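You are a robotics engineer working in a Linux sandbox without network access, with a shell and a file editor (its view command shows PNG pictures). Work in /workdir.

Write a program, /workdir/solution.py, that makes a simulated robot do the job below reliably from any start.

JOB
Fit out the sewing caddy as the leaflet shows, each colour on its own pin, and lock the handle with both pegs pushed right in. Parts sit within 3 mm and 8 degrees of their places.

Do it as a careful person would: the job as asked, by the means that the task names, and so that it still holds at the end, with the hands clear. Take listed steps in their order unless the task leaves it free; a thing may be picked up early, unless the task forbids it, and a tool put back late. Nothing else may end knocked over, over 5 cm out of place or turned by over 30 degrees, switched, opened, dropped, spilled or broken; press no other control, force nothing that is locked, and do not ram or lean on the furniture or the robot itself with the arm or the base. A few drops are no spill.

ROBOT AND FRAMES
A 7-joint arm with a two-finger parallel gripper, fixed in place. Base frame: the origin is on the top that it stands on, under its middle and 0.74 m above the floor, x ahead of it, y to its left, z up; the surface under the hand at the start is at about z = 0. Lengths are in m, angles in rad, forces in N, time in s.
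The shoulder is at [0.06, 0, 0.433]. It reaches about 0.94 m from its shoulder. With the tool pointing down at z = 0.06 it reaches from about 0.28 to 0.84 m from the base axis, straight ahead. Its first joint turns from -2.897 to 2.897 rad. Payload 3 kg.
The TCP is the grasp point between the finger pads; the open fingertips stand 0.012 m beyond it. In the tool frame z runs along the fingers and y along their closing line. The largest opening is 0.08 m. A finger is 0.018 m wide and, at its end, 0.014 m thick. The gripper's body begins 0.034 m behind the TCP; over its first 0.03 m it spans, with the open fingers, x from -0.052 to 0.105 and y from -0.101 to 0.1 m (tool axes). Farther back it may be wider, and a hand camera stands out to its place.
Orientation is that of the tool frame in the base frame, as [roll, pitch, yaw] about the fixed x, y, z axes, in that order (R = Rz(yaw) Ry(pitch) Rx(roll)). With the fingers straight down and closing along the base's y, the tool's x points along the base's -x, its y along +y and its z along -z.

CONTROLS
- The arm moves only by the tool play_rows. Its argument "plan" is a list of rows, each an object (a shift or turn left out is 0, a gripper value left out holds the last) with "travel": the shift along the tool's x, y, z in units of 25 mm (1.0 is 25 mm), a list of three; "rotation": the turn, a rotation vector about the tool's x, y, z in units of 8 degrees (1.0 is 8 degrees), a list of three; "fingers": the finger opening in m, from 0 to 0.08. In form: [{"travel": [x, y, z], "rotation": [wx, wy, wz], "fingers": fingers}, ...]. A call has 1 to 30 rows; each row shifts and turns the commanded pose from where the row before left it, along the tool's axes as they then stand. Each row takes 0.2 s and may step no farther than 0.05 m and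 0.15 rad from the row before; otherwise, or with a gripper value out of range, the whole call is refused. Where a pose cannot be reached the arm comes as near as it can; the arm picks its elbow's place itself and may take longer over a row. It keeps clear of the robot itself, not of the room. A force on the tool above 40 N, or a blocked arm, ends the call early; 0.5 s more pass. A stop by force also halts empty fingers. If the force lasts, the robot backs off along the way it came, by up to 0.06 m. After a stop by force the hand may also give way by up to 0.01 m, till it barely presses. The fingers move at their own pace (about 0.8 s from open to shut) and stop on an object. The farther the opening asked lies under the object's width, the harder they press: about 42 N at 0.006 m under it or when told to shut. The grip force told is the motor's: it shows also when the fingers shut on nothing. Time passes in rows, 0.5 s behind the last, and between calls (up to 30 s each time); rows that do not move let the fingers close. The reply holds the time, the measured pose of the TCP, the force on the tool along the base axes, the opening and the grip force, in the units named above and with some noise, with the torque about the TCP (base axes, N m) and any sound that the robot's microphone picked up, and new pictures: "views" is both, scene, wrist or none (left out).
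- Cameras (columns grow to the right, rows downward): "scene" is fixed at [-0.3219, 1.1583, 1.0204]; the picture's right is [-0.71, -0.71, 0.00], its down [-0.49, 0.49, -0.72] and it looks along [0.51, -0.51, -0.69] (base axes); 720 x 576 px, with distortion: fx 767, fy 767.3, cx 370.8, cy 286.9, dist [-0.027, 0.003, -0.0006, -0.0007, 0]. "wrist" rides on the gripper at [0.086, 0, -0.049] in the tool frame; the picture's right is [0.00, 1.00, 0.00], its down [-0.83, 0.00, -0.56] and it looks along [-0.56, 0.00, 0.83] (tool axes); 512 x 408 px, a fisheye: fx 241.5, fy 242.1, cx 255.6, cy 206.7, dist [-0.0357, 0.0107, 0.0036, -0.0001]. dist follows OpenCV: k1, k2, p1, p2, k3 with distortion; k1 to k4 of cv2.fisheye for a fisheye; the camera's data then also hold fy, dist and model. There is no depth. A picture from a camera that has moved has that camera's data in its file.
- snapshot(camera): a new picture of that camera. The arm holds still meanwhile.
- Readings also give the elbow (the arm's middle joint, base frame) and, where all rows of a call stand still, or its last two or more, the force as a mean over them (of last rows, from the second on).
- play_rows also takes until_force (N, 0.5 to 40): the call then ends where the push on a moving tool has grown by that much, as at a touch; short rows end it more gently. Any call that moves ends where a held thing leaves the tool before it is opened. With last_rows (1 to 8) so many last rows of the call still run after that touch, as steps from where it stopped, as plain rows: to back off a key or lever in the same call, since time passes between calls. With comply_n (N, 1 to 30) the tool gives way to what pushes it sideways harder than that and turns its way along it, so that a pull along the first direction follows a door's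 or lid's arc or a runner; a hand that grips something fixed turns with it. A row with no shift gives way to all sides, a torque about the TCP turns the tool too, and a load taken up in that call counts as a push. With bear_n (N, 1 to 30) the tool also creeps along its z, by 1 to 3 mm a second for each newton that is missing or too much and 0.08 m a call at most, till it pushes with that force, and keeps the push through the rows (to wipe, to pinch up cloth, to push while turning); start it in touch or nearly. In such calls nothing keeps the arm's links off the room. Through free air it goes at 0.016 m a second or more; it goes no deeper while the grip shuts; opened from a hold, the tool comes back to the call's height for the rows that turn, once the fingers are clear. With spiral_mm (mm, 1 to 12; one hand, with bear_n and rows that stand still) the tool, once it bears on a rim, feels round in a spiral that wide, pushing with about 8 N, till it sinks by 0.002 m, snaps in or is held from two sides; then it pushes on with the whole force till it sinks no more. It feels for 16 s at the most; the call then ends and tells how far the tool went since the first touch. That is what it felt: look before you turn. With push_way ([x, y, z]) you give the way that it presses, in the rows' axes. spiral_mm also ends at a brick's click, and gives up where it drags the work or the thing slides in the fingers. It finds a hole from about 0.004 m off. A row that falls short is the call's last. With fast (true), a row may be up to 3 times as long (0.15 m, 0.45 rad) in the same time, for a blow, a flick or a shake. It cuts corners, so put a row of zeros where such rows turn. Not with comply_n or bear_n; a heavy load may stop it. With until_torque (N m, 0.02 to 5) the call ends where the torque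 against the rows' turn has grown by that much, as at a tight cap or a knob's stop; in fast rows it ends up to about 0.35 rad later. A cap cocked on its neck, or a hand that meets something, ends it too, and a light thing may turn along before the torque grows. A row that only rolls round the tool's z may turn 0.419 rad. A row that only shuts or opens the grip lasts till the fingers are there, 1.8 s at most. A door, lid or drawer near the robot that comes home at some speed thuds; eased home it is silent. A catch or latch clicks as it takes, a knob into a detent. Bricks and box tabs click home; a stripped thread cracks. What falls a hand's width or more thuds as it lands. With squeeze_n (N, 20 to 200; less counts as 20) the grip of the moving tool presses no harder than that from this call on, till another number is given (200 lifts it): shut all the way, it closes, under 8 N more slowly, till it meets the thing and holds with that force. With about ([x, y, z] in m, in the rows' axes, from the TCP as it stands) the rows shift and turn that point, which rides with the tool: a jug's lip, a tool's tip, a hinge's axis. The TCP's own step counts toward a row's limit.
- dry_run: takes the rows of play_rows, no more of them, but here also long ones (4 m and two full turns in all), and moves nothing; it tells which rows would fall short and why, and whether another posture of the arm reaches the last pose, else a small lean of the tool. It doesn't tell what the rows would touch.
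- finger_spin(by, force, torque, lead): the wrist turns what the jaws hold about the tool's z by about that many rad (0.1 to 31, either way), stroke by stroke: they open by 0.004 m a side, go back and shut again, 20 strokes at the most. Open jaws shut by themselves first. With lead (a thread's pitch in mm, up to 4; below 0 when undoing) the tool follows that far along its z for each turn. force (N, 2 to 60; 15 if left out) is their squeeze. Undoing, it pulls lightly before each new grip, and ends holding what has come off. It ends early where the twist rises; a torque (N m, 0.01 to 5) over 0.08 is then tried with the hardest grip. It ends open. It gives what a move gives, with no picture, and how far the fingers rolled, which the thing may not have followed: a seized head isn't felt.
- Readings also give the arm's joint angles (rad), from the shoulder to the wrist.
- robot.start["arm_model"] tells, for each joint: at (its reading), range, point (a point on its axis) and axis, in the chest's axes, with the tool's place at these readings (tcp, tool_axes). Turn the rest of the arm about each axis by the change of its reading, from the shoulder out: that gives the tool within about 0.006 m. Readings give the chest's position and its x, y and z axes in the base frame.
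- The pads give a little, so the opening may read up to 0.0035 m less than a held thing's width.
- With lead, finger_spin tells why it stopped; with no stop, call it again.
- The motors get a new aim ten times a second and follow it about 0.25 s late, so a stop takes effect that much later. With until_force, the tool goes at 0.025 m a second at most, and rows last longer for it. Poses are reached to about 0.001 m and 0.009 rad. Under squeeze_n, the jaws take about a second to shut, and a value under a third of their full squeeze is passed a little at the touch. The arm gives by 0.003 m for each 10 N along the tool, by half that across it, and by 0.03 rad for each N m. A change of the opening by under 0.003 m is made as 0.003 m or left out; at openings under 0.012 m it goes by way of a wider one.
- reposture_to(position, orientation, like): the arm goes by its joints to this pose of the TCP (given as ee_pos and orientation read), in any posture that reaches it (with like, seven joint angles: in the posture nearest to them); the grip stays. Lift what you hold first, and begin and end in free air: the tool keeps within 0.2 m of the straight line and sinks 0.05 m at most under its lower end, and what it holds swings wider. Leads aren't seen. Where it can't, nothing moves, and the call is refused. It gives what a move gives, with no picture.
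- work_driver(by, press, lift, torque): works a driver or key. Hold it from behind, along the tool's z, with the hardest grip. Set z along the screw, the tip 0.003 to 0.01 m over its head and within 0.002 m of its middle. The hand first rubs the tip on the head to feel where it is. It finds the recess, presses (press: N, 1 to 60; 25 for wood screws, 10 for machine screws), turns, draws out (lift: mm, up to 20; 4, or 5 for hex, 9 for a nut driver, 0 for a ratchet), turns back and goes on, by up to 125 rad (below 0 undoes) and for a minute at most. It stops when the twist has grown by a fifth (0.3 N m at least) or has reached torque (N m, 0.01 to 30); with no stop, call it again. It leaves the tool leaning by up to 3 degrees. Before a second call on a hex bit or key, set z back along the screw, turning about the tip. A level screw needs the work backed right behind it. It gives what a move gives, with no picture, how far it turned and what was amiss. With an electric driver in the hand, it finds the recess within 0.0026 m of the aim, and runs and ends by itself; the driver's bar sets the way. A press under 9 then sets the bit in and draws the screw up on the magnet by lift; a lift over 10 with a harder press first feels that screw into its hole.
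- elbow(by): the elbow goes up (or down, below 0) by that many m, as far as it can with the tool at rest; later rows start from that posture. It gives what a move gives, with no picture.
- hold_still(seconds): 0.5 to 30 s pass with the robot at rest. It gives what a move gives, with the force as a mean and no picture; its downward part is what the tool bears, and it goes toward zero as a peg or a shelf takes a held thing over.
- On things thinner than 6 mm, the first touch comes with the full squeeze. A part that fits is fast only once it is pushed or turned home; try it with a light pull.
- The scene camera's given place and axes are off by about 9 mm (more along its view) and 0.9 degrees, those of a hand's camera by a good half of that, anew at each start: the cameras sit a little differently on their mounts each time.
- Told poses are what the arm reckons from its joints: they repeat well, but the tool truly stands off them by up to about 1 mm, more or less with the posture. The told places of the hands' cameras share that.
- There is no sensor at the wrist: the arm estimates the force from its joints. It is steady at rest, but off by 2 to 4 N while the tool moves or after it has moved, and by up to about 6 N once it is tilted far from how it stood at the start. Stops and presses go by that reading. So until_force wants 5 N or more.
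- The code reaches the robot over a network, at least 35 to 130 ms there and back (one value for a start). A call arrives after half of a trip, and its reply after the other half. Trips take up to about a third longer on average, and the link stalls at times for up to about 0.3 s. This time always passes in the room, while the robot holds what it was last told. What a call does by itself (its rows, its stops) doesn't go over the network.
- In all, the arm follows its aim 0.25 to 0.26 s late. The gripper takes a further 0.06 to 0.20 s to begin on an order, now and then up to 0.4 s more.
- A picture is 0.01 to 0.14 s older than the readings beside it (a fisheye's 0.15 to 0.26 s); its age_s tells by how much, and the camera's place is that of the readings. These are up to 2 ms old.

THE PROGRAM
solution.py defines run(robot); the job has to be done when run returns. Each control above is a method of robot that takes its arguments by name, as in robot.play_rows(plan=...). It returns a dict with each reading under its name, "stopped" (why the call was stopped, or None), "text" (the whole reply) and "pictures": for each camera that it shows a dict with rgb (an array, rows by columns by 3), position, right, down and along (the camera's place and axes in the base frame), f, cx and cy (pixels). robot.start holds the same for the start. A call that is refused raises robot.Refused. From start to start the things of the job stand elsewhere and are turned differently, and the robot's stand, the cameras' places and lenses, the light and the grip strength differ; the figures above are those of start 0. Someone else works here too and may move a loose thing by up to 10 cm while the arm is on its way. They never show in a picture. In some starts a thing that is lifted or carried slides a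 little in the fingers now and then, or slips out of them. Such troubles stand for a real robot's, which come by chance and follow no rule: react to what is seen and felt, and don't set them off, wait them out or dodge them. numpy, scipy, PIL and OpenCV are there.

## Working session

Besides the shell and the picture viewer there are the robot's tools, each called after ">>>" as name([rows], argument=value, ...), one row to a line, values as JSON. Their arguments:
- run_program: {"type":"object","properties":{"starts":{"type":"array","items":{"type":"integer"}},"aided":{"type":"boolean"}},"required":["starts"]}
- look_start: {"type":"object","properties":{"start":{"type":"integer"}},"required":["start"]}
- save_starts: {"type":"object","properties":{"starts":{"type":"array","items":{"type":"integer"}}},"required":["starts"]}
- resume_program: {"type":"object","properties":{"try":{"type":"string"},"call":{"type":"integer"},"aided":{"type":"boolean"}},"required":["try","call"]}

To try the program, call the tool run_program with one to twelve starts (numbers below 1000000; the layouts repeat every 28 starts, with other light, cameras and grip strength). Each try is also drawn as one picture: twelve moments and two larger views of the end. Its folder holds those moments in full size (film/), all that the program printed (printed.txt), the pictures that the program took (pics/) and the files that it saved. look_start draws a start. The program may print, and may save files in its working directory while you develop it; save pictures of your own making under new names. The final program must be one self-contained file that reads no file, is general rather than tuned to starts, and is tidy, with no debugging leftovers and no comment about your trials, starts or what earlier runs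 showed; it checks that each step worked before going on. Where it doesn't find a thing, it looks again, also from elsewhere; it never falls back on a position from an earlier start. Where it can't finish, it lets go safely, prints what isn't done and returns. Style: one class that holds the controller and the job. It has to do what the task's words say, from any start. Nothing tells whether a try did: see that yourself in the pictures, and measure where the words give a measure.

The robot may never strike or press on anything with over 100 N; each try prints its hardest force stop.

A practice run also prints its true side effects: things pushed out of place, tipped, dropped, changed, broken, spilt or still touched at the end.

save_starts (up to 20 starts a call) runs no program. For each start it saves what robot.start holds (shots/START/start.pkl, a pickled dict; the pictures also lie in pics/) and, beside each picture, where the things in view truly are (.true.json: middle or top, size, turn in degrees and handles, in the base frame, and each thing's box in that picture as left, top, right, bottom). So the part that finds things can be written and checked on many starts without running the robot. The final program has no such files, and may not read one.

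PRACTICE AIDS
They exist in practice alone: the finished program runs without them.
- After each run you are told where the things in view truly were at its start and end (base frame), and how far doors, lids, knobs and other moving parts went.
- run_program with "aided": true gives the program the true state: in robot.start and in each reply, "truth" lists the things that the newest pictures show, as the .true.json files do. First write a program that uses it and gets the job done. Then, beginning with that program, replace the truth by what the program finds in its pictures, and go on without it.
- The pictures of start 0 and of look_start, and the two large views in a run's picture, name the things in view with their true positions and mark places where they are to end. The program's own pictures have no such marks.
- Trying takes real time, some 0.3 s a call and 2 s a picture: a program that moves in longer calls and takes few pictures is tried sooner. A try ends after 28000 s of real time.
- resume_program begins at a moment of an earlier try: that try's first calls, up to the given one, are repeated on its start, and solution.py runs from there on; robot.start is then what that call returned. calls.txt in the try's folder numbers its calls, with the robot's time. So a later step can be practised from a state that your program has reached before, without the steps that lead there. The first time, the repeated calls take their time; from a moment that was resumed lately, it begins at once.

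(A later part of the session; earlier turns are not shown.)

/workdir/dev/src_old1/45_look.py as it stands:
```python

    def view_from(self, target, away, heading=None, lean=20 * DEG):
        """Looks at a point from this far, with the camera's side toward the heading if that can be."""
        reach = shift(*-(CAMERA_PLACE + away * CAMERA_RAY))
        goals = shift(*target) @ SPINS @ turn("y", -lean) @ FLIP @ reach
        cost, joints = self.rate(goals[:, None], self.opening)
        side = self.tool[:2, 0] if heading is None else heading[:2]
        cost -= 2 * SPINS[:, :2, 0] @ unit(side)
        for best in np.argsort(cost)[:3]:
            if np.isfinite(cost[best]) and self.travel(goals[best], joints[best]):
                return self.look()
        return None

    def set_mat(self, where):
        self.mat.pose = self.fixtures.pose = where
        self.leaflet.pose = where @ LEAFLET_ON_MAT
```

```bash
cd /workdir/dev; cat src/45_look.py src/50_plan.py src/60_hand.py src/70_job.py
```

```text
    # ------------------------------------------------------------ looking round

    def look_at(self, target, away, side, slope):
        """A list of one picture of a level frame's origin, from that side; empty if the hand can't get there."""
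        ray = (target @ turn("z", side * DEG) @ turn("y", slope * DEG))[:3, 2]
        goals = along(-ray, target[:3, 3] + away * ray) @ SPINS @ inverse(GAZE)
        cost, joints = self.rate(goals[:, None], self.opening)
        cost += 0.15 * np.abs(joints - self.joints).max(1)
        for best in np.argsort(cost)[:3]:
            if np.isfinite(cost[best]) and self.reach(goals[best], joints[best]):
                return [self.look()]
        return []

    def look_round(self, point, away):
        target = pose(self.mat.pose[:3, :3], point)
        return [view for side in (-45, 45, 135, 225)
                for view in self.look_at(target, away, side, 30) or self.look_at(target, away + 0.03, side, 10)]

    def tour(self):
        """Pictures of the whole workplace; the fingers' changing gap helps to place the camera."""
        views = []
        for ((x, y), away, side, slope), opening in zip(TOUR, TOUR_OPENINGS):
            if abs(opening - self.opening) > 5 * MM:
                self.grip(opening)
            views += self.look_at(self.mat.pose @ shift(x * MM, y * MM, 0.02), away * MM, side, slope)
        require(len(views) > 3, "the hand cannot get round the mat")
        return views

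    def locate_mat(self):
        """Finds the mat in the scene's picture, with the arm moved aside if need be."""
        picture = self.robot.start["pictures"]["scene"]
        for aside in (0.25, -0.25, 0, None):
            self.tints.clear()
            if self.find_mat([self.view_of(picture, on_hand=False)]) > 0.12:
                return
            self.set_mat(None)
            require(aside is not None, "the mat is not to be seen")
            goal = shift(*HUB) @ shift(0, aside, 0.4) @ turn("y", np.pi)
            self.travel(goal, self.postures(goal[None])[0][0])
            picture = self.robot.snapshot(camera="scene")["pictures"]["scene"]

    def survey(self):
        """Finds the mat, the caddy and the parts, and learns how the hand's camera sits."""
        self.locate_mat()
        for part in self.parts:
            part.pose = None if part.mark else self.mat.pose @ part.rest
        views = self.tour()
        self.find_pads(views)
        require(self.find_mat(views) > 0.12, "the mat is not to be seen from the hand")
        guesses = [self.mat.pose @ turn("z", k * DEG) for k in (-1, 0, 1)]
        self.polish(self.mat, views, self.best_of(self.mat, views, guesses, 3 * MM, keep=1), slack(5, 0.3, 0.1, 1))
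        self.set_mat(self.mat.pose)
        require(self.find_caddy(views), "the caddy is not to be seen")
        self.refine([(self.caddy, slack(3, 2, 2, 1))], views, (4, 3, 2, 1.5), calibrate=True)
        self.find_parts(self.parts, views)
        self.pair_pegs()
        return True

    def pair_pegs(self):
        """Gives each peg the seat at its own end of the caddy."""
        one, other = self.parts[-2:]
        ends = [0 if peg.pose is None else (inverse(self.caddy.pose) @ peg.pose)[0, 3] for peg in (one, other)]
        if ends[0] < ends[1]:
            one.seat, other.seat = other.seat, one.seat

    def lose(self, part, why):
        part.last, part.pose, part.sure = part.pose, None, False
        raise RuntimeError(f"the {part.name} {why}")

    def search(self, part):
        """Looks closely round a part's last place, then more widely, then all over."""
        self.grip(0.08)
        if part.last is not None:
            target = apply(part.last, part.shape.middle) * (1, 1, 0) + 0.02 * UP
            away = part.shape.radius + (0.2 if part.pose is None else 0.14)
            self.find_parts([part], self.look_round(target, away))
        if part.pose is None:
            self.find_parts([part], self.tour())
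        require(part.pose is not None, f"the {part.name} is not to be seen")

    def check_caddy(self, views):
        """Refits the caddy, or finds it anew if it has been moved."""
        last = self.caddy.pose
        if self.track(self.caddy, views, np.eye(3)[:2], STEADY) < SEEN:
            self.caddy.pose = last
            self.move(shift(z=0.06) @ self.aim)
            self.find_caddy(self.look_round(last[:3, 3], 0.33))
            raise RuntimeError("the caddy was not where it had been")
        self.follow_caddy()

    # ------------------------------------------------------------ planning

    def best_way(self, part, places, paths, opening, extra=0):
        cost, joints = self.rate(np.stack(paths, 1), opening, part)
        best = np.argmin(cost + extra)
        return Way((cost + extra)[best], places[best], paths[0][best], joints[best], opening)

    def best_pick(self, part, hold):
        """The best way to take the part with this hold.

        A divider may be rocked a little in its rests, which lets the hand lean off what is near.
        """
        places, extra = part.pose @ part.alike, 0
        if "divider" in part.name:
            places, extra = (part.pose @ ROCKS[:, None] @ part.alike).reshape(-1, 4, 4), np.arange(6) > 1
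        goals = places @ hold.pose
        paths = [*(goals @ shift(z=-HOVER * share) for share in (1, 0.5, 0.2)), shift(z=0.04) @ goals, goals]
        way = self.best_way(part, places, paths, hold.width + PLAY, extra)
        return way if np.isfinite(way.cost) else self.best_way(part, places, paths, hold.width + PLAY / 2, extra + 3)

    def best_place(self, part, hold, errand):
        """The best of an errand's places to bring the part to, coming along its z or from above."""
        goals = errand.places @ hold.pose
        backs = [errand.places @ shift(z=errand.entry * share) @ hold.pose for share in (1, 0.5)]
        first = errand.places @ shift(z=errand.entry + 12 * MM) @ hold.pose if errand.entry else shift(z=0.02) @ goals
        paths = [first, *backs, shift(z=0.04) @ first, goals @ shift(z=-0.03), goals]
        return self.best_way(part, errand.places, paths, hold.width + 5 * MM, errand.extra)

    def plan(self, part, errands):
        """The hold and the errand that together cost least, or None."""
        picks, best = {}, Plan(np.inf, None, None, None)
        tilts = [hold.cost + tilt_cost(part.pose @ part.alike @ hold.pose).min() for hold in part.holds]
        floors = [(tilt + errand.cost + tilt_cost(errand.places @ hold.pose).min(), k, errand)
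                  for k, (tilt, hold) in enumerate(zip(tilts, part.holds)) for errand in errands]
        for floor, k, errand in sorted(floors, key=lambda row: row[0]):
            if floor + 0.3 >= best.cost:
                break
            hold = part.holds[k]
            if k not in picks:
                picks[k] = self.best_pick(part, hold)
            cost = hold.cost + picks[k].cost + errand.cost
            if cost < best.cost:
                cost += self.best_place(part, hold, errand).cost
                best = min(best, Plan(cost, hold, picks[k], errand), key=lambda plan: plan.cost)
        return best if best.hold else None

    def seating(self, part):
        """The errand of bringing the part to its seat. A peg stops short, for the hand to clear the handle."""
        short = 10 * MM * (part.shape is PEG)
        return Errand(0, self.caddy.pose @ part.seat @ shift(z=short) @ part.alike[:len(SPINS)], part.entry - short)

    def free_spots(self, part, hand=None):
        """Level poses on the mat, first those where the part is most clear of things and of a hand at this pose."""
        spots = (self.mat.pose @ SPOTS[:, None] @ (SPINS[:1] if part.mark else SPINS[:12:2])).reshape(-1, 4, 4)
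        points = apply(spots, part.points[::len(part.points) // 60])
        points = np.hstack([points, points * (1, 1, 0) + 40 * MM * UP])
        reach = norm((spots[:, :3, 3] - self.pivots[0])[:, :2], axis=1)
        cost = np.where(self.on_mat(points).all(1), (reach - 0.5) ** 2 / 2, np.inf)
        for other in self.obstacles() + [thing("hand", PALM, hand)] * (hand is not None):
            if other is not part and other is not self.mat and other is not self.table:
                ample = 0.04 if other is self.rests or other is self.leaflet and not part.mark else 0.14
                room = distance(other.shape, other.pose, points, ample).min(1)
                cost += np.where(room > 6 * MM, (1 - room / ample) ** 2 * ample, np.inf)
        return spots[[k for k in np.argsort(cost)[:36:3] if np.isfinite(cost[k])]]

    def regrasp_costs(self, part, places):
        """How hard it is, from each of these places on the mat, to take the part with a hold that suits its seat."""
        seats, costs = self.seating(part).places, []
        tilts = np.array([tilt_cost(places[0] @ part.alike @ hold.pose) + tilt_cost(seats @ hold.pose).min()
                          for hold in part.holds])
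        for k, variant in np.argwhere(tilts < tilts.min() + 0.01):
            if part.holds[k].cost < 3:
                goals = places @ part.alike[variant] @ part.holds[k].pose
                paths = np.stack([goals @ shift(z=-HOVER), goals], 1)
                costs.append(self.rate(paths, part.holds[k].width + PLAY, part)[0])
        return np.min(costs, 0)

    def shifting(self, part, hand=None):
        """Errands of putting the part down in a free spot: upright or on its side, or nearly so."""
        tipping = np.arctan2(part.points[:, 0].max(), part.shape.middle[2])
        stands = [(0, 0), (1.5, 0.3 * tipping), (3.5, 0.55 * tipping), (5, 90 * DEG), (7, 106 * DEG)]
        stands = [(0, 90 * DEG)] if part.shape is PEG else stands if part.mark else stands[:1]
        spots, errands = self.free_spots(part, hand), []
        for k in range(0, len(spots), 3):
            frames, extra = (spots[k:k + 3, None] @ SPINS[::2 if part.mark else len(SPINS)]).reshape(-1, 4, 4), 0
            for cost, tilt in stands:
                places = frames @ shift(z=-apply(turn("y", tilt), part.points)[:, 2].min()) @ turn("y", tilt)
                if tilt == 90 * DEG:
                    extra = self.regrasp_costs(part, places).repeat(2)
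                places = (places[:, None] @ HALF_TURNS).reshape(-1, 4, 4)
                errands.append(Errand(7 + cost + k / 2 + 8 * part.shifts, places, 0, extra))
        return errands

    def best_plan(self, part):
        """Straight to the seat if that is easy; else a stop on the mat, for a better hold, is weighed too."""
        plan = self.plan(part, [self.seating(part)])
        if part.shifts < 4 and (not plan or plan.cost > 7):
            plan = self.plan(part, [self.seating(part), *self.shifting(part)])
        return plan

    # ------------------------------------------------------------ handling

    def take(self, part, plan):
        """Picks the part up, after a last look at it."""
        _, hold, width = plan.hold
        variant = inverse(part.pose) @ plan.pick.where
        self.grip(plan.pick.opening)
        self.travel(plan.pick.first, plan.pick.joints)
        if self.track(part, [self.look()], np.eye(3)[:2], RESTING) < SEEN:
            self.lose(part, "is not where it had been")
        goal = part.pose @ variant @ hold
        self.move(goal @ shift(z=-HOVER / 2), rest=1)
        self.feel(goal, 2 * MM, 8)
        if gap(self.tool, goal)[0] > 3 * MM:
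            self.lose(part, "cannot be got at")
        self.grip(0)
        if not -4.5 * MM < self.opening - width < 4.5 * MM:
            self.lose(part, "did not come between the fingers")
        part.pose = twist(untwist(inverse(self.tool) @ goal) * (1, 0, 1, 0, 1, 0)) @ inverse(hold)
        part.held = True
        self.move(shift(z=25 * MM) @ self.aim, pace=3 * MM, rest=0)

    def let_go(self, part):
        part.pose, part.held = self.tool @ part.pose, False

    def release(self, part):
        self.let_go(part)
        self.grip(self.opening + 6 * MM)
        self.move(self.aim @ shift(z=-40 * MM), pace=4 * MM)

    def check_hold(self, part, views):
        require(self.track(part, views, np.eye(3)[::2], IN_HAND) > SEEN, f"the {part.name} sits badly in the fingers")

    def carry(self, part, errands):
        """Carries the held part to just before the best of the errands' places, and gives that place."""
        hold = Hold(0, inverse(part.pose), self.opening)
        ways = [(self.best_place(part, hold, errand), errand.cost) for errand in errands]
        way = min(ways, key=lambda pair: pair[0].cost + pair[1])[0]
        require(np.isfinite(way.cost), f"the hand cannot bring the {part.name} to its place")
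        self.travel(way.first, way.joints)
        return way.where

    def insert(self, part):
        """Carries the part to its seat and puts it in, feeling round if it meets a rim."""
        errand = self.seating(part)
        seat, entry = inverse(self.caddy.pose) @ self.carry(part, [errand]), errand.entry

        def goal(back, aside=(0, 0)):
            return self.caddy.pose @ seat @ shift(*aside, back) @ inverse(part.pose)

        def short():
            return (inverse(self.caddy.pose @ seat) @ self.tool @ part.pose)[2, 3]

        for aside in [None, *PROBES]:
            views = [self.look()]
            self.check_caddy(views)
            self.check_hold(part, views)
            if aside is None:
                self.move(goal(entry + 4 * MM), pace=2 * MM)
                continue
            self.move(goal(entry + 3 * MM, aside), pace=2 * MM)
            self.feel(goal(-1 * MM, aside), 1.5 * MM, 14 if part.shape is PEG else 8)
            if short() < max(entry - 6 * MM, entry / 2) + 2 * MM * (part.shape is PEG):
                for force in (12, 18, 24):
                    if short() > 1.5 * MM:
                        self.lead([goal(short() - 2.5 * MM, beside) for beside in [*SWIRL, (0, 0), (0, 0)]])
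                        self.feel(goal(-force * GIVE), 1.5 * MM, force)
                return self.release(part)
            self.move(goal(entry + 4 * MM, aside), pace=2 * MM)
        raise RuntimeError(f"the {part.name} does not go in")

    def set_down(self, part, *errands):
        place = self.carry(part, errands)
        self.track(part, [self.look()], np.eye(3)[::2], IN_HAND)
        goal = place @ inverse(part.pose)
        self.move(shift(z=8 * MM) @ goal, pace=3 * MM)
        self.feel(shift(z=-1.5 * MM) @ goal, 1 * MM, 6)
        self.release(part)
        part.pose, part.last, part.sure, part.shifts = place, place, False, part.shifts + 1

    def press(self, part):
        """Pushes a part that has started in its seat home, with the shut fingertips."""
        back, opening = self.off_seat(part)[1], 8 * MM * (part.shape is BOBBIN)
        errand = Errand(0, self.caddy.pose @ part.seat @ part.alike[:len(SPINS)], max(back, 1 * MM))
        top = shift(20 * MM * (part.shape is CROSS_DIVIDER), 0, part.points[:, 2].max())
        holds = [top @ turn("y", lean) @ FLIP @ shift(-8 * MM * np.sign(lean), 0, -11 * MM) for lean in LEANS]
        way, hold = min(((self.best_place(part, Hold(0, hold, opening - 5 * MM), errand), hold) for hold in holds),
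                        key=lambda pair: pair[0].cost)
        require(np.isfinite(way.cost), f"the fingers cannot get behind the {part.name}")
        self.grip(opening)
        self.travel(way.first, way.joints)
        self.move(way.where @ shift(z=back + 4 * MM) @ hold, pace=3 * MM)
        self.feel(way.where @ shift(z=-6 * MM) @ hold, 1 * MM, 20)
        self.move(way.first, pace=3 * MM)
        self.grip(0.06)
        self.move(self.aim @ shift(z=-30 * MM))

    def off_seat(self, part):
        """How far the part's middle is beside its seat and back from it, and how far it is tilted."""
        where = inverse(self.caddy.pose @ part.seat) @ part.pose
        offset = apply(where, part.shape.middle) - part.shape.middle
        tilt = min(slant(axis) for axis in (where @ part.alike)[:, :3, 2])
        return norm(offset[:2]), offset[2], tilt if part.mark else max(tilt, np.arccos(min(abs(where[0, 0]), 1)))

    def is_home(self, part):
        beside, back, tilt = self.off_seat(part)
        return beside < 2.5 * MM and back < (1.2 if part.shape is PEG else 1.8) * MM and tilt < 6 * DEG

    def check_seat(self, part):
        """Measures how the part that was just let go sits; a long one or a peg is looked at from its side too."""
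        views = [self.look()]
        if not part.mark or part.shape is PEG:
            target = self.caddy.pose @ part.seat @ shift(*part.shape.middle)
            target[:3, :3] = self.caddy.pose[:3, :3] if part.mark else target[:3, :3]
            away = 0.16 if part.mark else 0.22
            views += self.look_at(target, away, -90, 40) or self.look_at(target, away, 90, 40)
        self.check_caddy(views)
        if self.fit_seated(part, views) < SEEN:
            self.lose(part, "is not in its seat")
        part.last = part.pose

    # ------------------------------------------------------------ the job

    def make_way(self, part):
        """Moves off the one loose part that keeps the hand from this one or from its seat."""
        ends = np.array([where[:3, 3] + height * UP for where in (part.pose, self.caddy.pose @ part.seat)
                         for height in (0.03, 0.1)])
        loose = [other for other in self.parts if other is not part and other.fitted is None and other.pose is not None]
        for other in sorted(loose, key=lambda other: distance(other.shape, other.pose, ends, 0.5).min())[:4]:
            where, other.pose = other.pose, None
            plan = self.best_plan(part)
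            other.pose = where
            if plan := plan and self.plan(other, self.shifting(other, plan.pick.where @ plan.hold.pose)):
                self.take(other, plan)
                self.set_down(other, plan.errand)
                return self.search(other)
        part.sure = False
        raise RuntimeError(f"there is no way to grasp the {part.name}")

    def advance(self, part):
        """Does the next thing that the part needs."""
        beside, back, tilt = self.off_seat(part)
        if beside < 3 * MM and tilt < 8 * DEG and back < part.entry - 2 * MM:
            self.press(part)
        elif plan := self.best_plan(part):
            self.take(part, plan)
            if not plan.errand.entry:
                return self.set_down(part, plan.errand)
            self.insert(part)
        else:
            return self.make_way(part)
        self.check_seat(part)

    def recover(self):
        """Gets the hand free after a mishap, putting down what it holds."""
        for part in self.in_hand():
            self.set_down(part, *self.shifting(part))
        if self.tool[2, 3] < 0.15:
            self.grip(self.opening + PLAY)
            self.feel(self.aim @ shift(z=-40 * MM), 4 * MM, 15)

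    def persist(self, step, *arguments):
        """Repeats a step till it tells that it is done, starting afresh after each mishap."""
        self.whim, troubled = 0, False
        for _ in range(ATTEMPTS):
            try:
                if troubled:
                    self.recover()
                troubled = False
                if step(*arguments):
                    return
            except RuntimeError as mishap:
                print(f"Trying again: {mishap}.")
                self.whim, troubled = self.whim + 0.7, True
        raise RuntimeError("no attempt is left")

    def install(self, part):
        """Takes a part one step nearer to its seat; tells whether it is home."""
        if not part.sure:
            self.search(part)
            part.sure = True
        if not self.is_home(part):
            self.advance(part)
        if part.sure and self.is_home(part):
            part.fitted = inverse(self.caddy.pose) @ part.pose
        return part.fitted is not None

    def inspect(self):
        """Looks the caddy over from all sides, and marks the parts that no longer sit right."""
        self.grip(0.08)
        views = self.look_round(apply(self.caddy.pose, (0, 0, 0.04)), 0.26)
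        require(len(views) > 1, "the hand cannot get round the caddy")
        self.check_caddy(views)
        for part in [part for part in self.parts if part.fitted is not None]:
            if self.fit_seated(part, views) < SEEN / 2 or not self.is_home(part):
                part.last, part.fitted, part.sure = part.pose, None, False
        return True

    def fit_out(self, parts):
        """Installs these parts in their order, and sees to it that they have stayed in place."""
        for _ in range(3):
            for part in parts:
                if part.fitted is None:
                    self.persist(self.install, part)
            self.persist(self.inspect)
            if all(part.fitted is not None for part in parts):
                return

    def retire(self):
        """Lets go of what is still held, where it is safe, and lifts the hand clear."""
        try:
            self.recover()
        except RuntimeError:
            for part in self.in_hand():
                self.feel(shift(z=-self.tool[2, 3]) @ self.aim, 4 * MM, 6)
                self.release(part)
        self.feel(shift(z=max(0.2 - self.tool[2, 3], 0.02)) @ self.aim, 5 * MM, 15)

    def run(self):
        try:
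            self.persist(self.survey)
            self.fit_out(self.parts[:-3])
            self.fit_out(self.parts)
        except RuntimeError as mishap:
            print(f"Giving up: {mishap}.")
        with suppress(RuntimeError):
            self.retire()
        left = [part.name for part in self.parts if part.fitted is None]
        print(f"Not fitted: {', '.join(left)}." if left else "The caddy is fitted out and its handle locked.")


def run(robot):
    CaddyFitter(robot).run()
```

```bash
cd /workdir/dev; cat lib.py devtail.py x_all.py x_res.py mk.sh ov.py t60.py t40.py t57.py t56.py
```

```text
import sys,glob,pickle,time,os,json;sys.path.insert(0,'/workdir/dev')
_src=''.join(open(f).read() for f in sorted(glob.glob('/workdir/dev/src/*.py')))
open('/workdir/dev/built.py','w').write(_src)
exec(compile(_src,'/workdir/dev/built.py','exec'))
exec(compile(open('/workdir/dev/devtail.py').read(),'/workdir/dev/devtail.py','exec'))
np.set_printoptions(precision=2,suppress=True,linewidth=200)
def offline(start):
    return CaddyFitter(SimpleNamespace(start=start))
def draw(F,v,items,zoom=2,size=None,at=None):
    im=cv2.resize((255*(v.lens['rgb']/255.)**0.7).astype(np.uint8)[:,:,::-1],None,fx=zoom,fy=zoom,interpolation=cv2.INTER_CUBIC);U=[np.zeros((0,2))]
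    for it in items:
        if it.pose is None:continue
        P,T=F.edges(it,v,8/zoom);uv=project(v.lens,F.camera(v),P);U.append(uv)
        for u in uv:cv2.circle(im,tuple(np.round(((u+0.5)*zoom-0.5)*4).astype(int)),4,(0,255,0),-1,cv2.LINE_AA,2)
    if size:
        c=(project(v.lens,F.camera(v),at) if at is not None else np.vstack(U).mean(0) if len(np.vstack(U)) else np.zeros(2))*zoom
        return cv2.getRectSubPix(im,size if isinstance(size,tuple) else (size,size),(float(c[0]),float(c[1])))
    return im
def label(im,t): return cv2.putText(im.copy(),str(t),(4,16),0,0.5,(0,255,255),1,cv2.LINE_AA)
def show(ims,nc=1):
    h=max(i.shape[0] for i in ims);w=max(i.shape[1] for i in ims)
    ims=[cv2.copyMakeBorder(i,0,h-i.shape[0],0,w-i.shape[1],0) for i in ims]
    while len(ims)%nc: ims.append(ims[0]*0)
    cv2.imwrite('/workdir/pics/a.png',np.vstack([np.hstack(ims[i:i+nc]) for i in range(0,len(ims),nc)]))
SURVEYS={int(f.split('start')[1].split('/')[0]):f for f in sorted(glob.glob('/workdir/runs/00[89]_start*/log.pkl')) if 'start8' not in f}
def load(s):
    L=pickle.load(open(SURVEYS[s],'rb'));F=offline(L[0]);V=[]
    for r in L[1:]:
        F.note(r);V.append(F.view_of(r['pictures']['wrist']));V[-1].opening=r['width']
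    return F,V,L
def shot(s):
    st=pickle.load(open(f'/workdir/shots/{s}/start.pkl','rb'));F=offline(st)
    T=json.load(open(glob.glob(f'/workdir/shots/{s}/pics/*scene*.true.json')[0]));T=T['things'] if isinstance(T,dict) else T
    return F,T,st
def why(F,G,opening,part=None):
    out=[]
    for nm,pts in (('palm',F.palm_points),('tips',skin(fingers(opening),4.5*MM))):
        P=apply(G,pts)
        for o in F.obstacles():
            if o is part and nm=='tips':continue
            d=distance(o.shape,o.pose,P,.02)
            if d.min()<(.008 if nm=='palm' else .002):out.append('%s/%s %.0f@%s'%(nm,o.name,d.min()*1e3,(pts[d.argmin()]*1e3).round().astype(int)))
    j,m=F.postures(G[None]);return 'm%.2f q4 %.2f '%(m[0],j[0,3])+'; '.join(out)
def folder(run):
    a,_,b=run.partition('_');return glob.glob(f'/workdir/runs/{a}_start{b}' if b else f'/workdir/runs/{a}_*')[0]
def replay(run):
    return pickle.load(open(folder(run)+'/log.pkl','rb'))
def reply(L,n):
    r=dict(L[n][2]);r['pictures']={k:{**p,'rgb':cv2.imdecode(p['rgb'],1)} for k,p in r['pictures'].items()};return r
def view_at(F,L,n,on_hand=True):
    k=max(k for k in range(n+1) if 'ee_pos' in L[k][2]);held=[(p,p.held) for p in F.parts]
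    for p,_ in held:p.held=False
    F.note(L[k][2])
    for p,h in held:p.held=h
    return F.view_of(reply(L,n)['pictures']['wrist' if on_hand else 'scene'],on_hand)
def restore(L,st):
    F=offline(reply(L,0));F.mount=st['mount'];F.tints=dict(st['tints']);V=[]
    for n,on_hand,nudge in st['views']:
        V.append(view_at(F,L,n,on_hand));V[-1].nudge=nudge.copy()
    F.note(L[max(k for k in range(st['call']+1) if 'ee_pos' in L[k][2])][2])
    for t,d in zip(F.things,st['things']):vars(t).update(d)
    LOG[:]=L[:st['call']+1]
    return F,V,[F.things[k] for k in st['items']]

import pickle, time, traceback, functools, warnings
warnings.filterwarnings('ignore',message='Gimbal')
np.set_printoptions(precision=1,suppress=True,linewidth=200)
def fmt(T):
    return np.r_[T[:3,3]*1e3,np.degrees(Rotation.from_matrix(T[:3,:3]).as_euler('xyz'))]
def truth(r):
    T=r.get('truth',[]);return T['things'] if isinstance(T,dict) else T
def mat_from_truth(T):
    g={t['name']:t for t in T}
    l=np.array(g['long divider']['centre']);h=np.array(g['carrying handle']['centre'])
    yaw=np.arctan2(*(h-l)[1::-1])-np.arctan2(-105,-338)
    return shift(l[0],l[1],0)@turn('z',yaw)@shift(0,-0.0155,0)
def caddy_truth(T):
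    c=[t for t in T if t['name']=='sewing caddy'][0]
    return shift(*c['centre'])@turn('z',c['yaw']*DEG)@shift(z=-0.033)
NAMES={'sewing caddy':'caddy','pincushion':'pincushion','steel thimble':'thimble','needle case':'needle case','wound bobbin':'bobbin','carrying handle':'handle','locking peg':'peg','long divider':'long divider','cross divider':'cross divider',**{c+' cotton reel':c+' reel' for c in PINS}}
LOG,STATES,TRACE=[],[],[None]
def say(*a):
    if TRACE[0]:print(*a,file=TRACE[0],flush=True)
class Proxy:
    def __init__(s,robot):
        s.r=robot;s.start=robot.start;s.Refused=robot.Refused;s.keep('start',{},robot.start)
    def keep(s,name,kw,reply):
        r=dict(reply);r['pictures']={}
        for k,p in (reply.get('pictures') or {}).items():
            p['call']=len(LOG);r['pictures'][k]={**p,'rgb':cv2.imencode('.png',p['rgb'],[cv2.IMWRITE_PNG_COMPRESSION,1])[1]}
        LOG.append((name,kw,r))
        odd=[k[:60] for k in reply if 'out of reach' in k]+[str(reply[k])[:60] for k in reply if 'sound' in k and reply[k]]
        if reply.get('stopped') or odd:say('      #%d'%(len(LOG)-1),name,(reply.get('stopped') or '')[:70],odd or '','F',reply.get('wrist_force'))
    def __getattr__(s,name):
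        def call(**kw):
            try:reply=getattr(s.r,name)(**kw)
            except s.Refused as e:
                say('      REFUSED',name,str(e)[:150]);LOG.append((name,kw,{'refused':str(e)}));raise
            s.keep(name,kw,reply);return reply
        return call
def err(F,item,view=None):
    if isinstance(view,list):view=view[0]
    """estimate less truth, in mm"""
    if item.pose is None:return 'none'
    W=F.placed(item,view or SimpleNamespace(tool=F.tool));c=apply(W,item.shape.middle if item is not F.caddy else (0,0,.033))
    for _,_,r in LOG[::-1]:
        T=[t for t in truth(r) if NAMES.get(t['name'])==item.name] if r.get('pictures') else []
        if T:
            t=min(T,key=lambda t:norm(c-t['centre']))
            dy=(np.degrees(np.arctan2(W[1,0],W[0,0]))-t['yaw']+90)%180-90
            return 'err%s tilt %.0f/%.0f'%((c-t['centre'])*1e3,np.degrees(slant(W[:3,2])),t['tilt'])+('' if item.mark else ' dyaw %.1f'%dy)
        if view is not None and r.get('pictures'):break
    return 'at%s tilt %.0f'%((c*1e3).round(),np.degrees(slant(W[:3,2])))
def state(F,tag,items,views):
    STATES.append(dict(call=len(LOG)-1,tag=tag,items=[F.things.index(i) if False else [k for k,t in enumerate(F.things) if t is i][0] for i in items],mount=F.mount,tints=dict(F.tints),
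        views=[(v.lens.get('call',0),v.on_hand,v.nudge.copy()) for v in views],things=[{k:v for k,v in vars(t).items() if k in('pose','held','last','sure','fitted','shifts','seat')} for t in F.things]))
    return 's%d'%(len(STATES)-1)
def wrap(name,before=None,after=None):
    if not hasattr(CaddyFitter,name):return
    f=getattr(CaddyFitter,name)
    @functools.wraps(f)
    def g(F,*a,**k):
        t=time.process_time()
        if before:before(F,*a)
        r=f(F,*a,**k)
        F.cpu=time.process_time()-t
        if after:after(F,r,*a)
        return r
    setattr(CaddyFitter,name,g)
def now(F):return '#%d t%.0f'%(len(LOG)-1,F.reply['time'])
def tilt_of(T):return np.degrees(slant(-T[:3,2]))
def dump():pickle.dump((LOG,STATES),open('log.pkl','wb'))
def traced():
    wrap('install',lambda F,p:say('==',p.name,now(F),state(F,'install',[p],[])),lambda F,r,p:say('  ->',r,'cpu %.0f'%F.cpu))
    wrap('inspect',lambda F:say('== inspect',now(F),state(F,'inspect',[],[])),lambda F,r:say('  -> cpu %.0f'%F.cpu,[p.name for p in F.parts if p.fitted is None]))
    wrap('fit_seated',None,lambda F,r,p,V:say('    seat',p.name,'%.2f'%r,np.array(F.off_seat(p))*(1e3,1e3,1/DEG),err(F,p,V[0]),state(F,'seat',[p],V)))
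    for n in 'take insert press set_down search shift_aside make_way'.split():
        wrap(n,lambda F,p,*a,n=n:say(' ',n,p.name,now(F),state(F,n,[p],[])))
    wrap('recover',lambda F:say('  recover',now(F)))
    wrap('plan',None,lambda F,r,p,*a:say('  plan',p.name,'cpu %.0f'%F.cpu,r and 'cost %.1f hold %s pick cost %.1f tilt %.0f errand %.1f'%(r.cost,fmt(r.hold.pose).round(),r.pick.cost,tilt_of(r.pick.first),r.errand.cost)))
    wrap('take',None,lambda F,r,p,*a:say('    width %.1f force %s'%(F.opening*1e3,F.reply['gripper_force'])))
    wrap('track',None,lambda F,r,p,v,*a:say('    track',p.name,'held'*p.held,'%.2f'%r,err(F,p,v),state(F,'track',[p],v)))
    wrap('find_parts',None,lambda F,r,P,V:[say('    found',state(F,'find',P,V),'cpu %.0f'%F.cpu)]+[say('     ',p.name,'%.2f'%(F.agreement(p,V)[0] if p.pose is not None else 0),err(F,p)) for p in P])
    wrap('find_caddy',None,lambda F,r,V:say('    caddy',err(F,F.caddy),state(F,'caddy',[F.caddy],V)))
    wrap('release',lambda F,p:say('    release',now(F),'off',np.array(F.off_seat(SimpleNamespace(**{**vars(p),'pose':F.tool@p.pose})))*(1e3,1e3,1/DEG),'F',F.reply['wrist_force']))
    wrap('lose',lambda F,p,why:say('    LOSE',p.name,why,now(F),state(F,'lose',[p],[])))
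    global require
    def require(c,o):
        if not c:say('    FAIL',o);raise RuntimeError(o)
def dev_run(robot,job=None):
    TRACE[0]=open('trace.txt','w');traced();F=CaddyFitter(Proxy(robot))
    try:(job or CaddyFitter.run)(F)
    except Exception:
        say(traceback.format_exc());print(traceback.format_exc()[-400:])
    finally:say('END',now(F),'cpu %.0f'%time.process_time());state(F,'end',[],[]);dump()
def resumed(robot,run,k,job=None):
    """goes on from state k of a run (resume_program at that state's call)"""
    L,S=pickle.load(open(f'/workdir/runs/{run}/log.pkl','rb'));st=S[k];first=dict(L[0][2]);now_=robot.start
    first['pictures']={k:{**p,'rgb':cv2.imdecode(p['rgb'],1)} for k,p in first['pictures'].items()}
    class R:
        start=first
        def __getattr__(s,n):return getattr(robot,n)
    def go(F):
        F.mount,F.tints=st['mount'],dict(st['tints']);F.robot.keep('resume',{},now_);F.note(now_);F.aim=F.tool
        for t,d in zip(F.things,st['things']):vars(t).update(d)
        (job(F) if job else F.fit_out(F.parts))
    dev_run(R(),go)
def run(robot):dev_run(robot)
def run(robot):resumed(robot,'025_start2',23)
#!/bin/bash
cd /workdir/dev; if [ -n "$1" ]; then cat src/*.py devtail.py "$@" > ../solution.py; else cat src/*.py > ../solution.py; fi
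python -m py_compile ../solution.py && wc -l ../solution.py
"""ov.py RUN_START "state indices" zoom ncol [size]: overlays of logged fits (size: crop round the item)"""
from lib import *
L,S=replay(sys.argv[1]);ims=[];zoom=float(sys.argv[3])
for k in eval(sys.argv[2]):
    F,V,items=restore(L,S[k])
    for v in V:
        it=items[-1]
        if len(sys.argv)>5:im=draw(F,v,items,zoom,int(sys.argv[5]),apply(F.placed(it,v) if it.pose is not None else it.last,it.shape.middle))
        else:im=draw(F,v,items,zoom)
        ims.append(label(im,'s%d #%d'%(k,v.lens.get('call',0))))
show(ims,int(sys.argv[4]))
from lib import *
L,S=replay(sys.argv[1]);F,V,items=restore(L,S[int(sys.argv[2])]);p=items[0];hold=p.pose.copy()
for n in range(int(sys.argv[3]),int(sys.argv[4])):
    r=L[n][2];p.held=False;F.note(r);W=inverse(F.caddy.pose@p.seat)@F.tool@hold
    T=[t for t in truth(r) if NAMES.get(t['name'])==p.name] if r.get('pictures') else []
    print(n,len(L[n][1].get('plan',[])),L[n][1].get('until_force'),fmt(W).round(1),r['wrist_force'],r['torque'],round(r['width']*1e3,1),(r['stopped'] or '')[:20],T and (T[0]['centre'],T[0]['tilt']) or '')
from lib import *
L,S=replay(sys.argv[1]);a,b=int(sys.argv[2]),int(sys.argv[3])
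P=lambda r:pose(Rotation.from_euler('xyz',r['orientation']).as_matrix(),r['ee_pos'])
cmd=P(L[0][2])
for n,(name,kw,r) in enumerate(L):
    if 'ee_pos' not in r or n==0:continue
    old=cmd
    if name=='reposture_to':cmd=pose(Rotation.from_euler('xyz',kw['orientation']).as_matrix(),kw['position'])
    else:
        for row in kw['plan']:cmd=cmd@twist(np.r_[np.array(row.get('travel',[0,0,0]))*.025,np.array(row.get('rotation',[0,0,0]))*8*DEG])
    M=P(r);e=np.r_[(M[:3,3]-cmd[:3,3])*1e3,Rotation.from_matrix(M[:3,:3]@cmd[:3,:3].T).as_rotvec()/DEG]
    if a<=n<=b:print(n,name[:4],len(kw.get('plan',[])),'t%.1f'%r['time'],'step',((cmd[:3,3]-old[:3,3])*1e3).round(1),'meas-cmd',e.round(1),'z %.1f'%(M[2,3]*1e3),'F',r['wrist_force'],r['torque'],'w%.1f'%(r['width']*1e3),'STOP' if r['stopped'] else '')
    if r['stopped']:cmd=cmd.copy();cmd[2,3]=M[2,3]
from fake import *
import warnings;warnings.simplefilter('ignore')
for n,k in eval(sys.argv[1]):
    F,goal=failed(n);p=F.parts[k];print('==',n,p.name,'base',fmt(p.pose)[:3].round(),'mat',fmt(inverse(F.mat.pose)@p.pose)[:3].round(),'axis',p.pose[:3,2])
    rows=[]
    for h in p.holds:
        G=p.pose@p.alike@h.pose;t=tilt_cost(G)
        if t.min()<2.6:rows.append((t.min()+h.cost,h,G[np.argmin(t)]))
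    rows.sort(key=lambda r:r[0])
    for _,h,g in rows[::max(1,len(rows)//7)]:print('  ',fmt(h.pose).round(),'%.1f'%F.best_pick(p,h).cost,why(F,g,h.width+PLAY,p)[:150])
from fake import *
for n in eval(sys.argv[1]):
    F,(goal,joints)=failed(n);print('==',n,'from',fmt(F.tool).round(),F.joints,'\n   to',fmt(goal).round(),joints,'tilt %.0f'%tilt_of(goal))
    A,B=F.ways_out(F.tool,F.joints),F.ways_out(goal,joints)
    print('  out',[(round(a[0],2),a[1]) for a in A][::3]);print('  back',[(round(a[0],2),a[1]) for a in B][::2])
    load = np.vstack([F.palm_points, skin(fingers(F.opening), 8 * MM)]+ [apply(part.pose, part.points) for part in F.in_hand()])
    def lc(end,via):
        room = F.least_distance(apply(np.linspace(end, via, 8), load), 8 * MM);return round((room.min()-room[0])*1e3)
    R=[(a,b) for a in A for b in B if a[0]==b[0]]
    for a,b in R[::max(1,len(R)//6)]:
        sw=np.linspace(a[3],b[3],25);print('   ',round(a[0],2),a[1],b[1],'arm %.0f'%(F.arm_room(sw).min()*1e3),lc(F.tool,a[2]),lc(goal,b[2]),'load %.0f'%(1e3*F.least_distance(apply(F.forward(sw)[0], load), 2 * ROOM).min()))
```

```bash
cd /workdir/dev; cat fake.py; cat worlds.py; for s in 22 25 27; do echo "#### $s"; grep -n -m1 -A32 "== long divider" ../runs/027_start$s/trace.txt | cut -c1-170; done
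```

```text
"""kinematic stand-in with oracle vision, to test planning: python fake.py "starts" [seed] [-v]"""
from lib import *
class Refused(Exception):pass
def world(n,seed=0):
    F,T,st=shot(n);M=mat_from_truth(T);rng=np.random.default_rng(seed*1000+n);W={}
    c=[t for t in T if t['name']=='sewing caddy'][0];C=caddy_truth(T)
    for t in T:
        if t['name']=='sewing caddy':continue
        ks=[k for k,p in enumerate(F.parts) if p.name==NAMES[t['name']] and k not in W];k=ks[0]
        if t['name']=='cross divider':k=1 if apply(inverse(M),t['centre'])[0]>-.245 else 2
        p=F.parts[k];y=t['yaw']*DEG
        if t['name']=='locking peg':R=along((np.cos(y),np.sin(y),0.155 if t['centre'][2]<.024 else -0.0),(0,0,0))
        elif t['tilt']>3:R=turn('z',y+np.pi/2*(1 if seed%2 else -1) if t['tilt']>60 and seed<2 else rng.uniform(0,6.3))@turn('y',t['tilt']*DEG)
        else:R=turn('z',y)
        W[k]=shift(*t['centre'])@R@shift(*-p.shape.middle)
        if t['name']=='locking peg':W[k]=shift(z=0.001)@W[k]
    T2=shot(int(rng.integers(28)))[1];M2=mat_from_truth(T2);t=[t for t in T2 if 'peg' in t['name']][0]
    c=apply(inverse(M2),t['centre'])*(-1,1,1);y=np.pi-(t['yaw']*DEG-np.arctan2(M2[1,0],M2[0,0]))
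    if c[2]<.024:c[1]-=0.02*(c[1]<-.23)
    W[15]=M@shift(*c)@along((np.cos(y),np.sin(y),0.155*(c[2]<.024)),(0,0,.001))@shift(*-PEG.middle)
    if os.path.exists(f'/workdir/dev/worlds/{n}.pkl'):
        _,P=pickle.load(open(f'/workdir/dev/worlds/{n}.pkl','rb'))
        for k,p in enumerate(F.parts):
            if P[k] is not None and p.mark and (k>13 or abs(W[k][2,2])<.99 and gap(shift(*apply(M@P[k],p.shape.middle)),shift(*apply(W[k],p.shape.middle)))[0]<.015):W[k]=M@P[k]
    return st,M,C,W
class Fake:
    Refused=Refused
    def __init__(s,st):
        s.start=st;s.K=offline(st);s.T=s.K.tool;s.j=s.K.joints;s.w=st['width'];s.t=0;s.n=0;s.looks=0;s.hits={}
    def reply(s):
        j,m=s.K.postures(s.T[None],s.j[None]);s.j=j[0];s.n+=1
        r={'orientation':list(Rotation.from_matrix(s.T[:3,:3]).as_euler('xyz')),'ee_pos':list(s.T[:3,3]),'joint angles':list(s.j),'width':s.w,'stopped':None,'time':s.t,'wrist_force':[0,0,0],'gripper_force':0,'pictures':{}}
        if m[0]<0:r['out of reach']=1;s.hits['reach '+s.F.doing]=0
        return r
    def clash(s):
        F=s.F
        for nm,pts in (('palm',F.palm_points),('tips',skin(fingers(s.w),5*MM)),*[('load',apply(p.pose,p.points)) for p in F.in_hand()]):
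            for o in F.obstacles():
                if nm=='tips' and o is F.active:continue
                if nm=='load' and (o in (F.caddy,F.rests,F.mat,F.table) or o.name in('long divider','handle') and 'insert' in F.doing):continue
                d=distance(o.shape,o.pose,apply(s.T,pts),.01).min()
                if d<-.0005:k='%s:%s/%s'%(F.doing,nm,o.name);s.hits[k]=min(s.hits.get(k,0),round(float(d)*1e3,1))
    def play_rows(s,plan,views=None,until_force=None):
        assert 1<=len(plan)<=30
        for k,r in enumerate(plan):
            t=np.array(r.get('travel',[0,0,0]))*.025;w=np.array(r.get('rotation',[0,0,0]))*8*DEG;assert norm(t)<=.05 and norm(w)<=.15
            s.T=s.T@twist(np.r_[t,w]);s.t+=.2
            if 'fingers' in r:s.w=r['fingers'] if r['fingers']>0 else s.F.width*(s.F.doing.endswith('take'));s.t+=.8
            if k%3==0 or k==len(plan)-1:s.clash()
        s.t+=.5;return s.reply()
    def reposture_to(s,position,orientation,like):
        s.T=pose(Rotation.from_euler('xyz',orientation).as_matrix(),position);s.j=np.array(like);s.t+=2.5;return s.reply()
class Oracle(CaddyFitter):
    doing='survey';active=None;verbose=False
    def look(F):F.lead([F.aim]*2);F.robot.looks+=1;return None
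    def survey(F):
        _,M,C,W=F.world;F.set_mat(M)
        for p in F.parts:p.pose=None if p.mark else M@p.rest
        F.notes.append('tour %d'%len(F.tour()));F.caddy.pose=C
        for k,p in enumerate(F.parts):p.pose=p.last=W[k];p.sure=abs(p.pose[2,2])>.99 and p.shape is not THIMBLE and p.shape is not PEG
        F.pair_pegs();return True
    def find_parts(F,parts,views):
        for p in parts:
            if len(views)<3:F.notes.append('%s %d views'%(p.name,len(views)))
            if p.pose is None:p.pose=p.last
    def track(F,*a):return .6
    def check_caddy(F,*a):pass
    def check_seat(F,p):F.look()
    def fit_seated(F,*a):return .6
    def press(F,p):
        F.doing=p.name+' press';CaddyFitter.press(F,p);p.pose=F.caddy.pose@p.seat
    def take(F,p,plan):
        F.active=p;F.doing=p.name+' take';F.width=plan.hold.width;rest=plan.cost-plan.hold.cost-plan.pick.cost-plan.errand.cost
        if F.verbose or plan.cost>7:F.notes.append('%s %.0f+%.1f(t%.0f)+%.1f+e%.0f'%(p.name,plan.hold.cost,plan.pick.cost,tilt_of(plan.pick.first),rest,plan.errand.cost))
        CaddyFitter.take(F,p,plan)
    def insert(F,p):
        F.doing=p.name+' insert';CaddyFitter.insert(F,p)
    def set_down(F,p,*places):
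        F.doing=p.name+' down';CaddyFitter.set_down(F,p,*places);a=slant(p.pose[:3,2])
        F.notes.append('DOWN %s t%.0f'%((apply(inverse(F.mat.pose)@p.pose,p.shape.middle)[:2]*1e3).round().astype(int),a/DEG))
        if a>95*DEG:p.pose=p.last=F.rested(p,unit(p.pose[:3,2]*(1,1,0)),apply(p.pose,(0,0,p.mark[1]*MM)))
        if 1*DEG<a<35*DEG:p.pose=p.last=F.rested(p,UP,apply(p.pose,(0,0,p.mark[1]*MM)))
    def recover(F):
        F.fails=getattr(F,'fails',0)+1
        if F.fails==1:pickle.dump((F.mat.pose,F.tool,F.joints,F.opening,[(t.pose,t.held) for t in F.things],getattr(F,'goal',None)),open('/tmp/fail%d.pkl'%F.n,'wb'))
        if F.fails>2:raise KeyboardInterrupt
        CaddyFitter.recover(F)
    def travel(F,*a):F.goal=a;CaddyFitter.travel(F,*a)
def failed(n):
    F=shot(n)[0];M,F.tool,F.joints,F.opening,W,goal=pickle.load(open('/tmp/fail%d.pkl'%n,'rb'));F.set_mat(M)
    for t,(p,h) in zip(F.things,W):t.pose,t.held=p,h
    return F,goal
def sim(n,seed=0,verbose=False):
    w=world(n,seed);R=Fake(w[0]);F=Oracle(R);R.F=F;F.world=w;F.n=n;F.notes=[];F.verbose=verbose;t0=time.time()
    import io,contextlib;out=io.StringIO()
    with contextlib.redirect_stdout(out):
        try:F.run()
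        except KeyboardInterrupt:pass
        except Exception:print(traceback.format_exc()[-600:])
    lines=out.getvalue().strip().split('\n');lines=list(dict.fromkeys(lines))
    print(n,'fitted',sum(p.fitted is not None for p in F.parts),'calls',R.n,'looks',R.looks,'t %.0f'%R.t,'cpu %.0f'%(time.time()-t0),'|','; '.join(n for n in F.notes if n!='tour 10')[:600],'|',R.hits or '','|',' / '.join(lines)[:700],flush=True)
    return F
if __name__=='__main__':
    for n in eval(sys.argv[1]):sim(n,int(sys.argv[2]) if len(sys.argv)>2 else 0,'-v' in sys.argv)
"""worlds.py "layouts": true-to-life part poses for fake.py, from logged surveys (mat frame)"""
from lib import *
def old(n):
    F,V,L=load(n);LOG[:]=[('x',{},r) for r in L]
    F.set_mat(mat_from_truth(truth(L[0]) if len(truth(L[0]))>12 else shot(n)[1]))
    for p in F.parts:p.pose=None if p.mark else F.mat.pose@p.rest
    F.find_pads(V);F.polish(F.mat,V,[F.mat.pose],slack(5,.3,.1,1));F.set_mat(F.mat.pose);F.find_caddy(V)
    F.refine([(F.caddy,slack(3,2,2,1))],V,calibrate=True);F.find_parts(F.parts,V);return F
def logged(run):
    L,S=replay(run);k=[k for k,s in enumerate(S) if s['tag'] in('install','end')][0];return restore(L,S[k])[0]
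def save(n,F):
    I=inverse(F.mat.pose);pickle.dump((I@F.caddy.pose,[None if p.pose is None else I@p.pose for p in F.parts]),open(f'/workdir/dev/worlds/{n}.pkl','wb'))
    print(n,[(p.name[:6],None if p.pose is None else (apply(I@p.pose,p.shape.middle)*1e3).round().astype(int).tolist()+[round(slant(p.pose[:3,2])/DEG)]) for p in F.parts if p.pose is None or p.shape is PEG or abs(p.pose[2,2]-1)>.01],flush=True)
if __name__=='__main__':
    os.makedirs('/workdir/dev/worlds',exist_ok=True)
    for a in eval(sys.argv[1]):
        if isinstance(a,int):save(a,old(a))
        else:save(int(a.split('_')[1])%28,logged(a))
#### 22
19:== long divider #35 t59 s2
20-  plan long divider cpu 2 cost 2.4 hold [  0.   0.  35. 180.   0.   0.] pick cost 2.4 tilt 8 errand 0.0
21-  take long divider #35 t59 s3
22-    track long divider  0.57 err[-0.1 -0.4  0.2] tilt 1/0 dyaw -0.0 s4
23-      #41 play_rows stopped in row 14: the force on the tool changed by as much as was ask  F [-1.6, 1.9, -0.6]
24-    LOSE long divider cannot be got at #41 t99 s5
25-  recover #41 t99
26-== long divider #43 t103 s6
27-  search long divider #43 t103 s7
28-    seat long divider 0.13 [ 0.1 28.7  1.4] err[  0.4 154.7  48.6] tilt 1/0 dyaw 0.2 s8
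29-    found s9 cpu 1
30-      long divider 0.50 err[ 0.2 -0.2 -0.4] tilt 1/0 dyaw -0.0
31-  plan long divider cpu 4 cost 4.4 hold [  0.   0.  35. 180.   0.   0.] pick cost 4.0 tilt 6 errand 0.0
32-  take long divider #57 t127 s10
33-    track long divider  0.61 err[ 0.2 -0.2 -0.3] tilt 0/0 dyaw -0.1 s11
34-    width 5.3 force 44.6
35-  insert long divider #65 t148 s12
36-    track caddy  0.63 err[ 0.4 -0.2  0. ] tilt 0/0 dyaw -0.0 s13
37-    track long divider held 0.47 err[ 0.8 -0.7  0.5] tilt 1/0 dyaw -0.2 s14
38-    track caddy  0.63 err[ 0.2 -0.3  0. ] tilt 0/0 dyaw -0.1 s15
39-    track long divider held 0.46 err[ 1.4 -0.8  0.7] tilt 0/0 dyaw -0.1 s16
40-      #73 play_rows stopped in row 24: the force on the tool changed by as much as was ask  F [-2.2, 3.4, 0.0]
41-    release #73 t165 off [0.5 0.7 0.3] F [-2.2, 3.4, 0.0]
42-    track caddy  0.59 err[ 0.3 -0.2  0. ] tilt 0/0 dyaw -0.1 s17
43-    seat long divider 0.53 [0.8 0.1 1.6] err[ 0.1 -0.9  0.2] tilt 1/0 dyaw -0.1 s18
44-  -> True cpu 13
45-== cross divider #80 t181 s19
46-  plan cross divider cpu 0 cost 0.0 hold [ 18.   0.  33. 180.   0.   0.] pick cost 0.0 tilt 2 errand 0.0
47-  take cross divider #80 t181 s20
48-    track cross divider  0.64 err[ 0.5 -0.5 -0. ] tilt 1/0 dyaw -0.1 s21
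49-    width 5.3 force 44.5
50-  insert cross divider #88 t200 s22
51-    track caddy  0.54 err[ 0.3 -0.3  0.1] tilt 0/0 dyaw -0.1 s23
#### 25
19:== long divider #35 t59 s2
20-  plan long divider cpu 6 cost 4.9 hold [ 95.   0.  35. 180.   0.   0.] pick cost 2.9 tilt 7 errand 0.0
21-  take long divider #35 t59 s3
22-    track long divider  0.63 err[-0.6  0.4 -0.2] tilt 0/0 dyaw -0.1 s4
23-      #41 play_rows stopped in row 14: the force on the tool changed by as much as was ask  F [0.4, -0.8, 2.1]
24-    LOSE long divider cannot be got at #41 t102 s5
25-  recover #41 t102
26-== long divider #43 t106 s6
27-  search long divider #43 t106 s7
28-    seat long divider 0.00 [ 0.2 -1.1  0.5] err[ 23.2 176.2  18.9] tilt 1/0 dyaw -84.0 s8
29-    found s9 cpu 1
30-      long divider 0.48 err[ 0.2  0.8 -0.5] tilt 1/0 dyaw -0.1
31-  plan long divider cpu 7 cost 6.2 hold [ 95.   0.  35. 180.   0.   0.] pick cost 3.9 tilt 6 errand 0.0
32-  take long divider #57 t132 s10
33-    track long divider  0.58 err[ 0.8  0.1 -0.4] tilt 0/0 dyaw -0.1 s11
34-      #63 play_rows stopped in row 14: the force on the tool changed by as much as was ask  F [-1.1, -1.4, -0.4]
35-    LOSE long divider cannot be got at #63 t154 s12
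36-  recover #63 t154
37-== long divider #65 t158 s13
38-  search long divider #65 t158 s14
39-    seat long divider 0.00 [ 0.1 -0.9  0.6] err[ 23.2 176.2  19. ] tilt 1/0 dyaw -83.9 s15
40-    found s16 cpu 1
41-      long divider 0.47 err[ 0.3  0.7 -0.5] tilt 1/0 dyaw 0.0
42-  plan long divider cpu 9 cost 6.7 hold [ 95.   0.  35. 180.   0.   0.] pick cost 4.3 tilt 6 errand 0.0
43-  take long divider #78 t180 s17
44-    track long divider  0.61 err[-0.6  0.8 -0.5] tilt 0/0 dyaw -0.1 s18
45-    width 5.4 force 25.1
46-  insert long divider #86 t206 s19
47-    track caddy  0.58 err[ 0.1  0.8 -0.1] tilt 0/0 dyaw -0.1 s20
48-    track long divider held 0.48 err[-0.2  1.3 -0.3] tilt 0/0 dyaw 0.1 s21
49-    track caddy  0.57 err[ 0.1  0.7 -0. ] tilt 0/0 dyaw -0.1 s22
50-    track long divider held 0.51 err[-0.1  1.   0.2] tilt 0/0 dyaw 0.0 s23
51-      #94 play_rows stopped in row 24: the force on the tool changed by as much as was ask  F [-0.8, -2.0, 1.0]
#### 27
19:== long divider #35 t56 s2
20-  plan long divider cpu 2 cost 2.4 hold [  0.   0.  35. 180.   0.   0.] pick cost 2.4 tilt 8 errand 0.0
21-  take long divider #35 t56 s3
22-    track long divider  0.63 err[ 0.3 -0.4 -0.1] tilt 1/0 dyaw 0.0 s4
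23-      #41 play_rows stopped in row 14: the force on the tool changed by as much as was ask  F [1.4, 0.8, -1.3]
24-    LOSE long divider cannot be got at #41 t98 s5
25-  recover #41 t98
26-== long divider #43 t102 s6
27-  search long divider #43 t102 s7
28-    seat long divider 0.13 [ 0.1 28.3  1. ] err[  0.2 155.1  48.2] tilt 1/0 dyaw 0.3 s8
29-    found s9 cpu 1
30-      long divider 0.49 err[ 0.4  0.3 -0.5] tilt 0/0 dyaw -0.0
31-  plan long divider cpu 4 cost 4.0 hold [  0.   0.  35. 180.   0.   0.] pick cost 3.6 tilt 6 errand 0.0
32-  take long divider #57 t125 s10
33-    track long divider  0.64 err[ 0.2  0.3 -0.4] tilt 0/0 dyaw -0.1 s11
34-      #63 play_rows stopped in row 14: the force on the tool changed by as much as was ask  F [-0.1, 0.6, 1.8]
35-    LOSE long divider cannot be got at #63 t140 s12
36-  recover #63 t140
37-== long divider #65 t144 s13
38-  search long divider #65 t144 s14
39-    seat long divider 0.14 [ 0.1 28.3  1.3] err[  0.3 155.   48.1] tilt 1/0 dyaw 0.2 s15
40-    found s16 cpu 1
41-      long divider 0.50 err[ 0.6  0.6 -0.7] tilt 1/0 dyaw 0.1
42-  plan long divider cpu 5 cost 4.5 hold [  0.   0.  35. 180.   0.   0.] pick cost 4.4 tilt 5 errand 0.0
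43-  take long divider #79 t171 s17
44-    track long divider  0.61 err[ 0.5  0.3 -0.6] tilt 0/0 dyaw -0.0 s18
45-      #85 play_rows stopped in row 14: the force on the tool changed by as much as was ask  F [0.3, 0.8, -0.9]
46-    LOSE long divider cannot be got at #85 t187 s19
47-  recover #85 t187
48-== long divider #87 t191 s20
49-  search long divider #87 t191 s21
50-    seat long divider 0.14 [ 0.1 28.4  1. ] err[  0.2 154.9  48.3] tilt 1/0 dyaw 0.2 s22
51-    found s23 cpu 1
```

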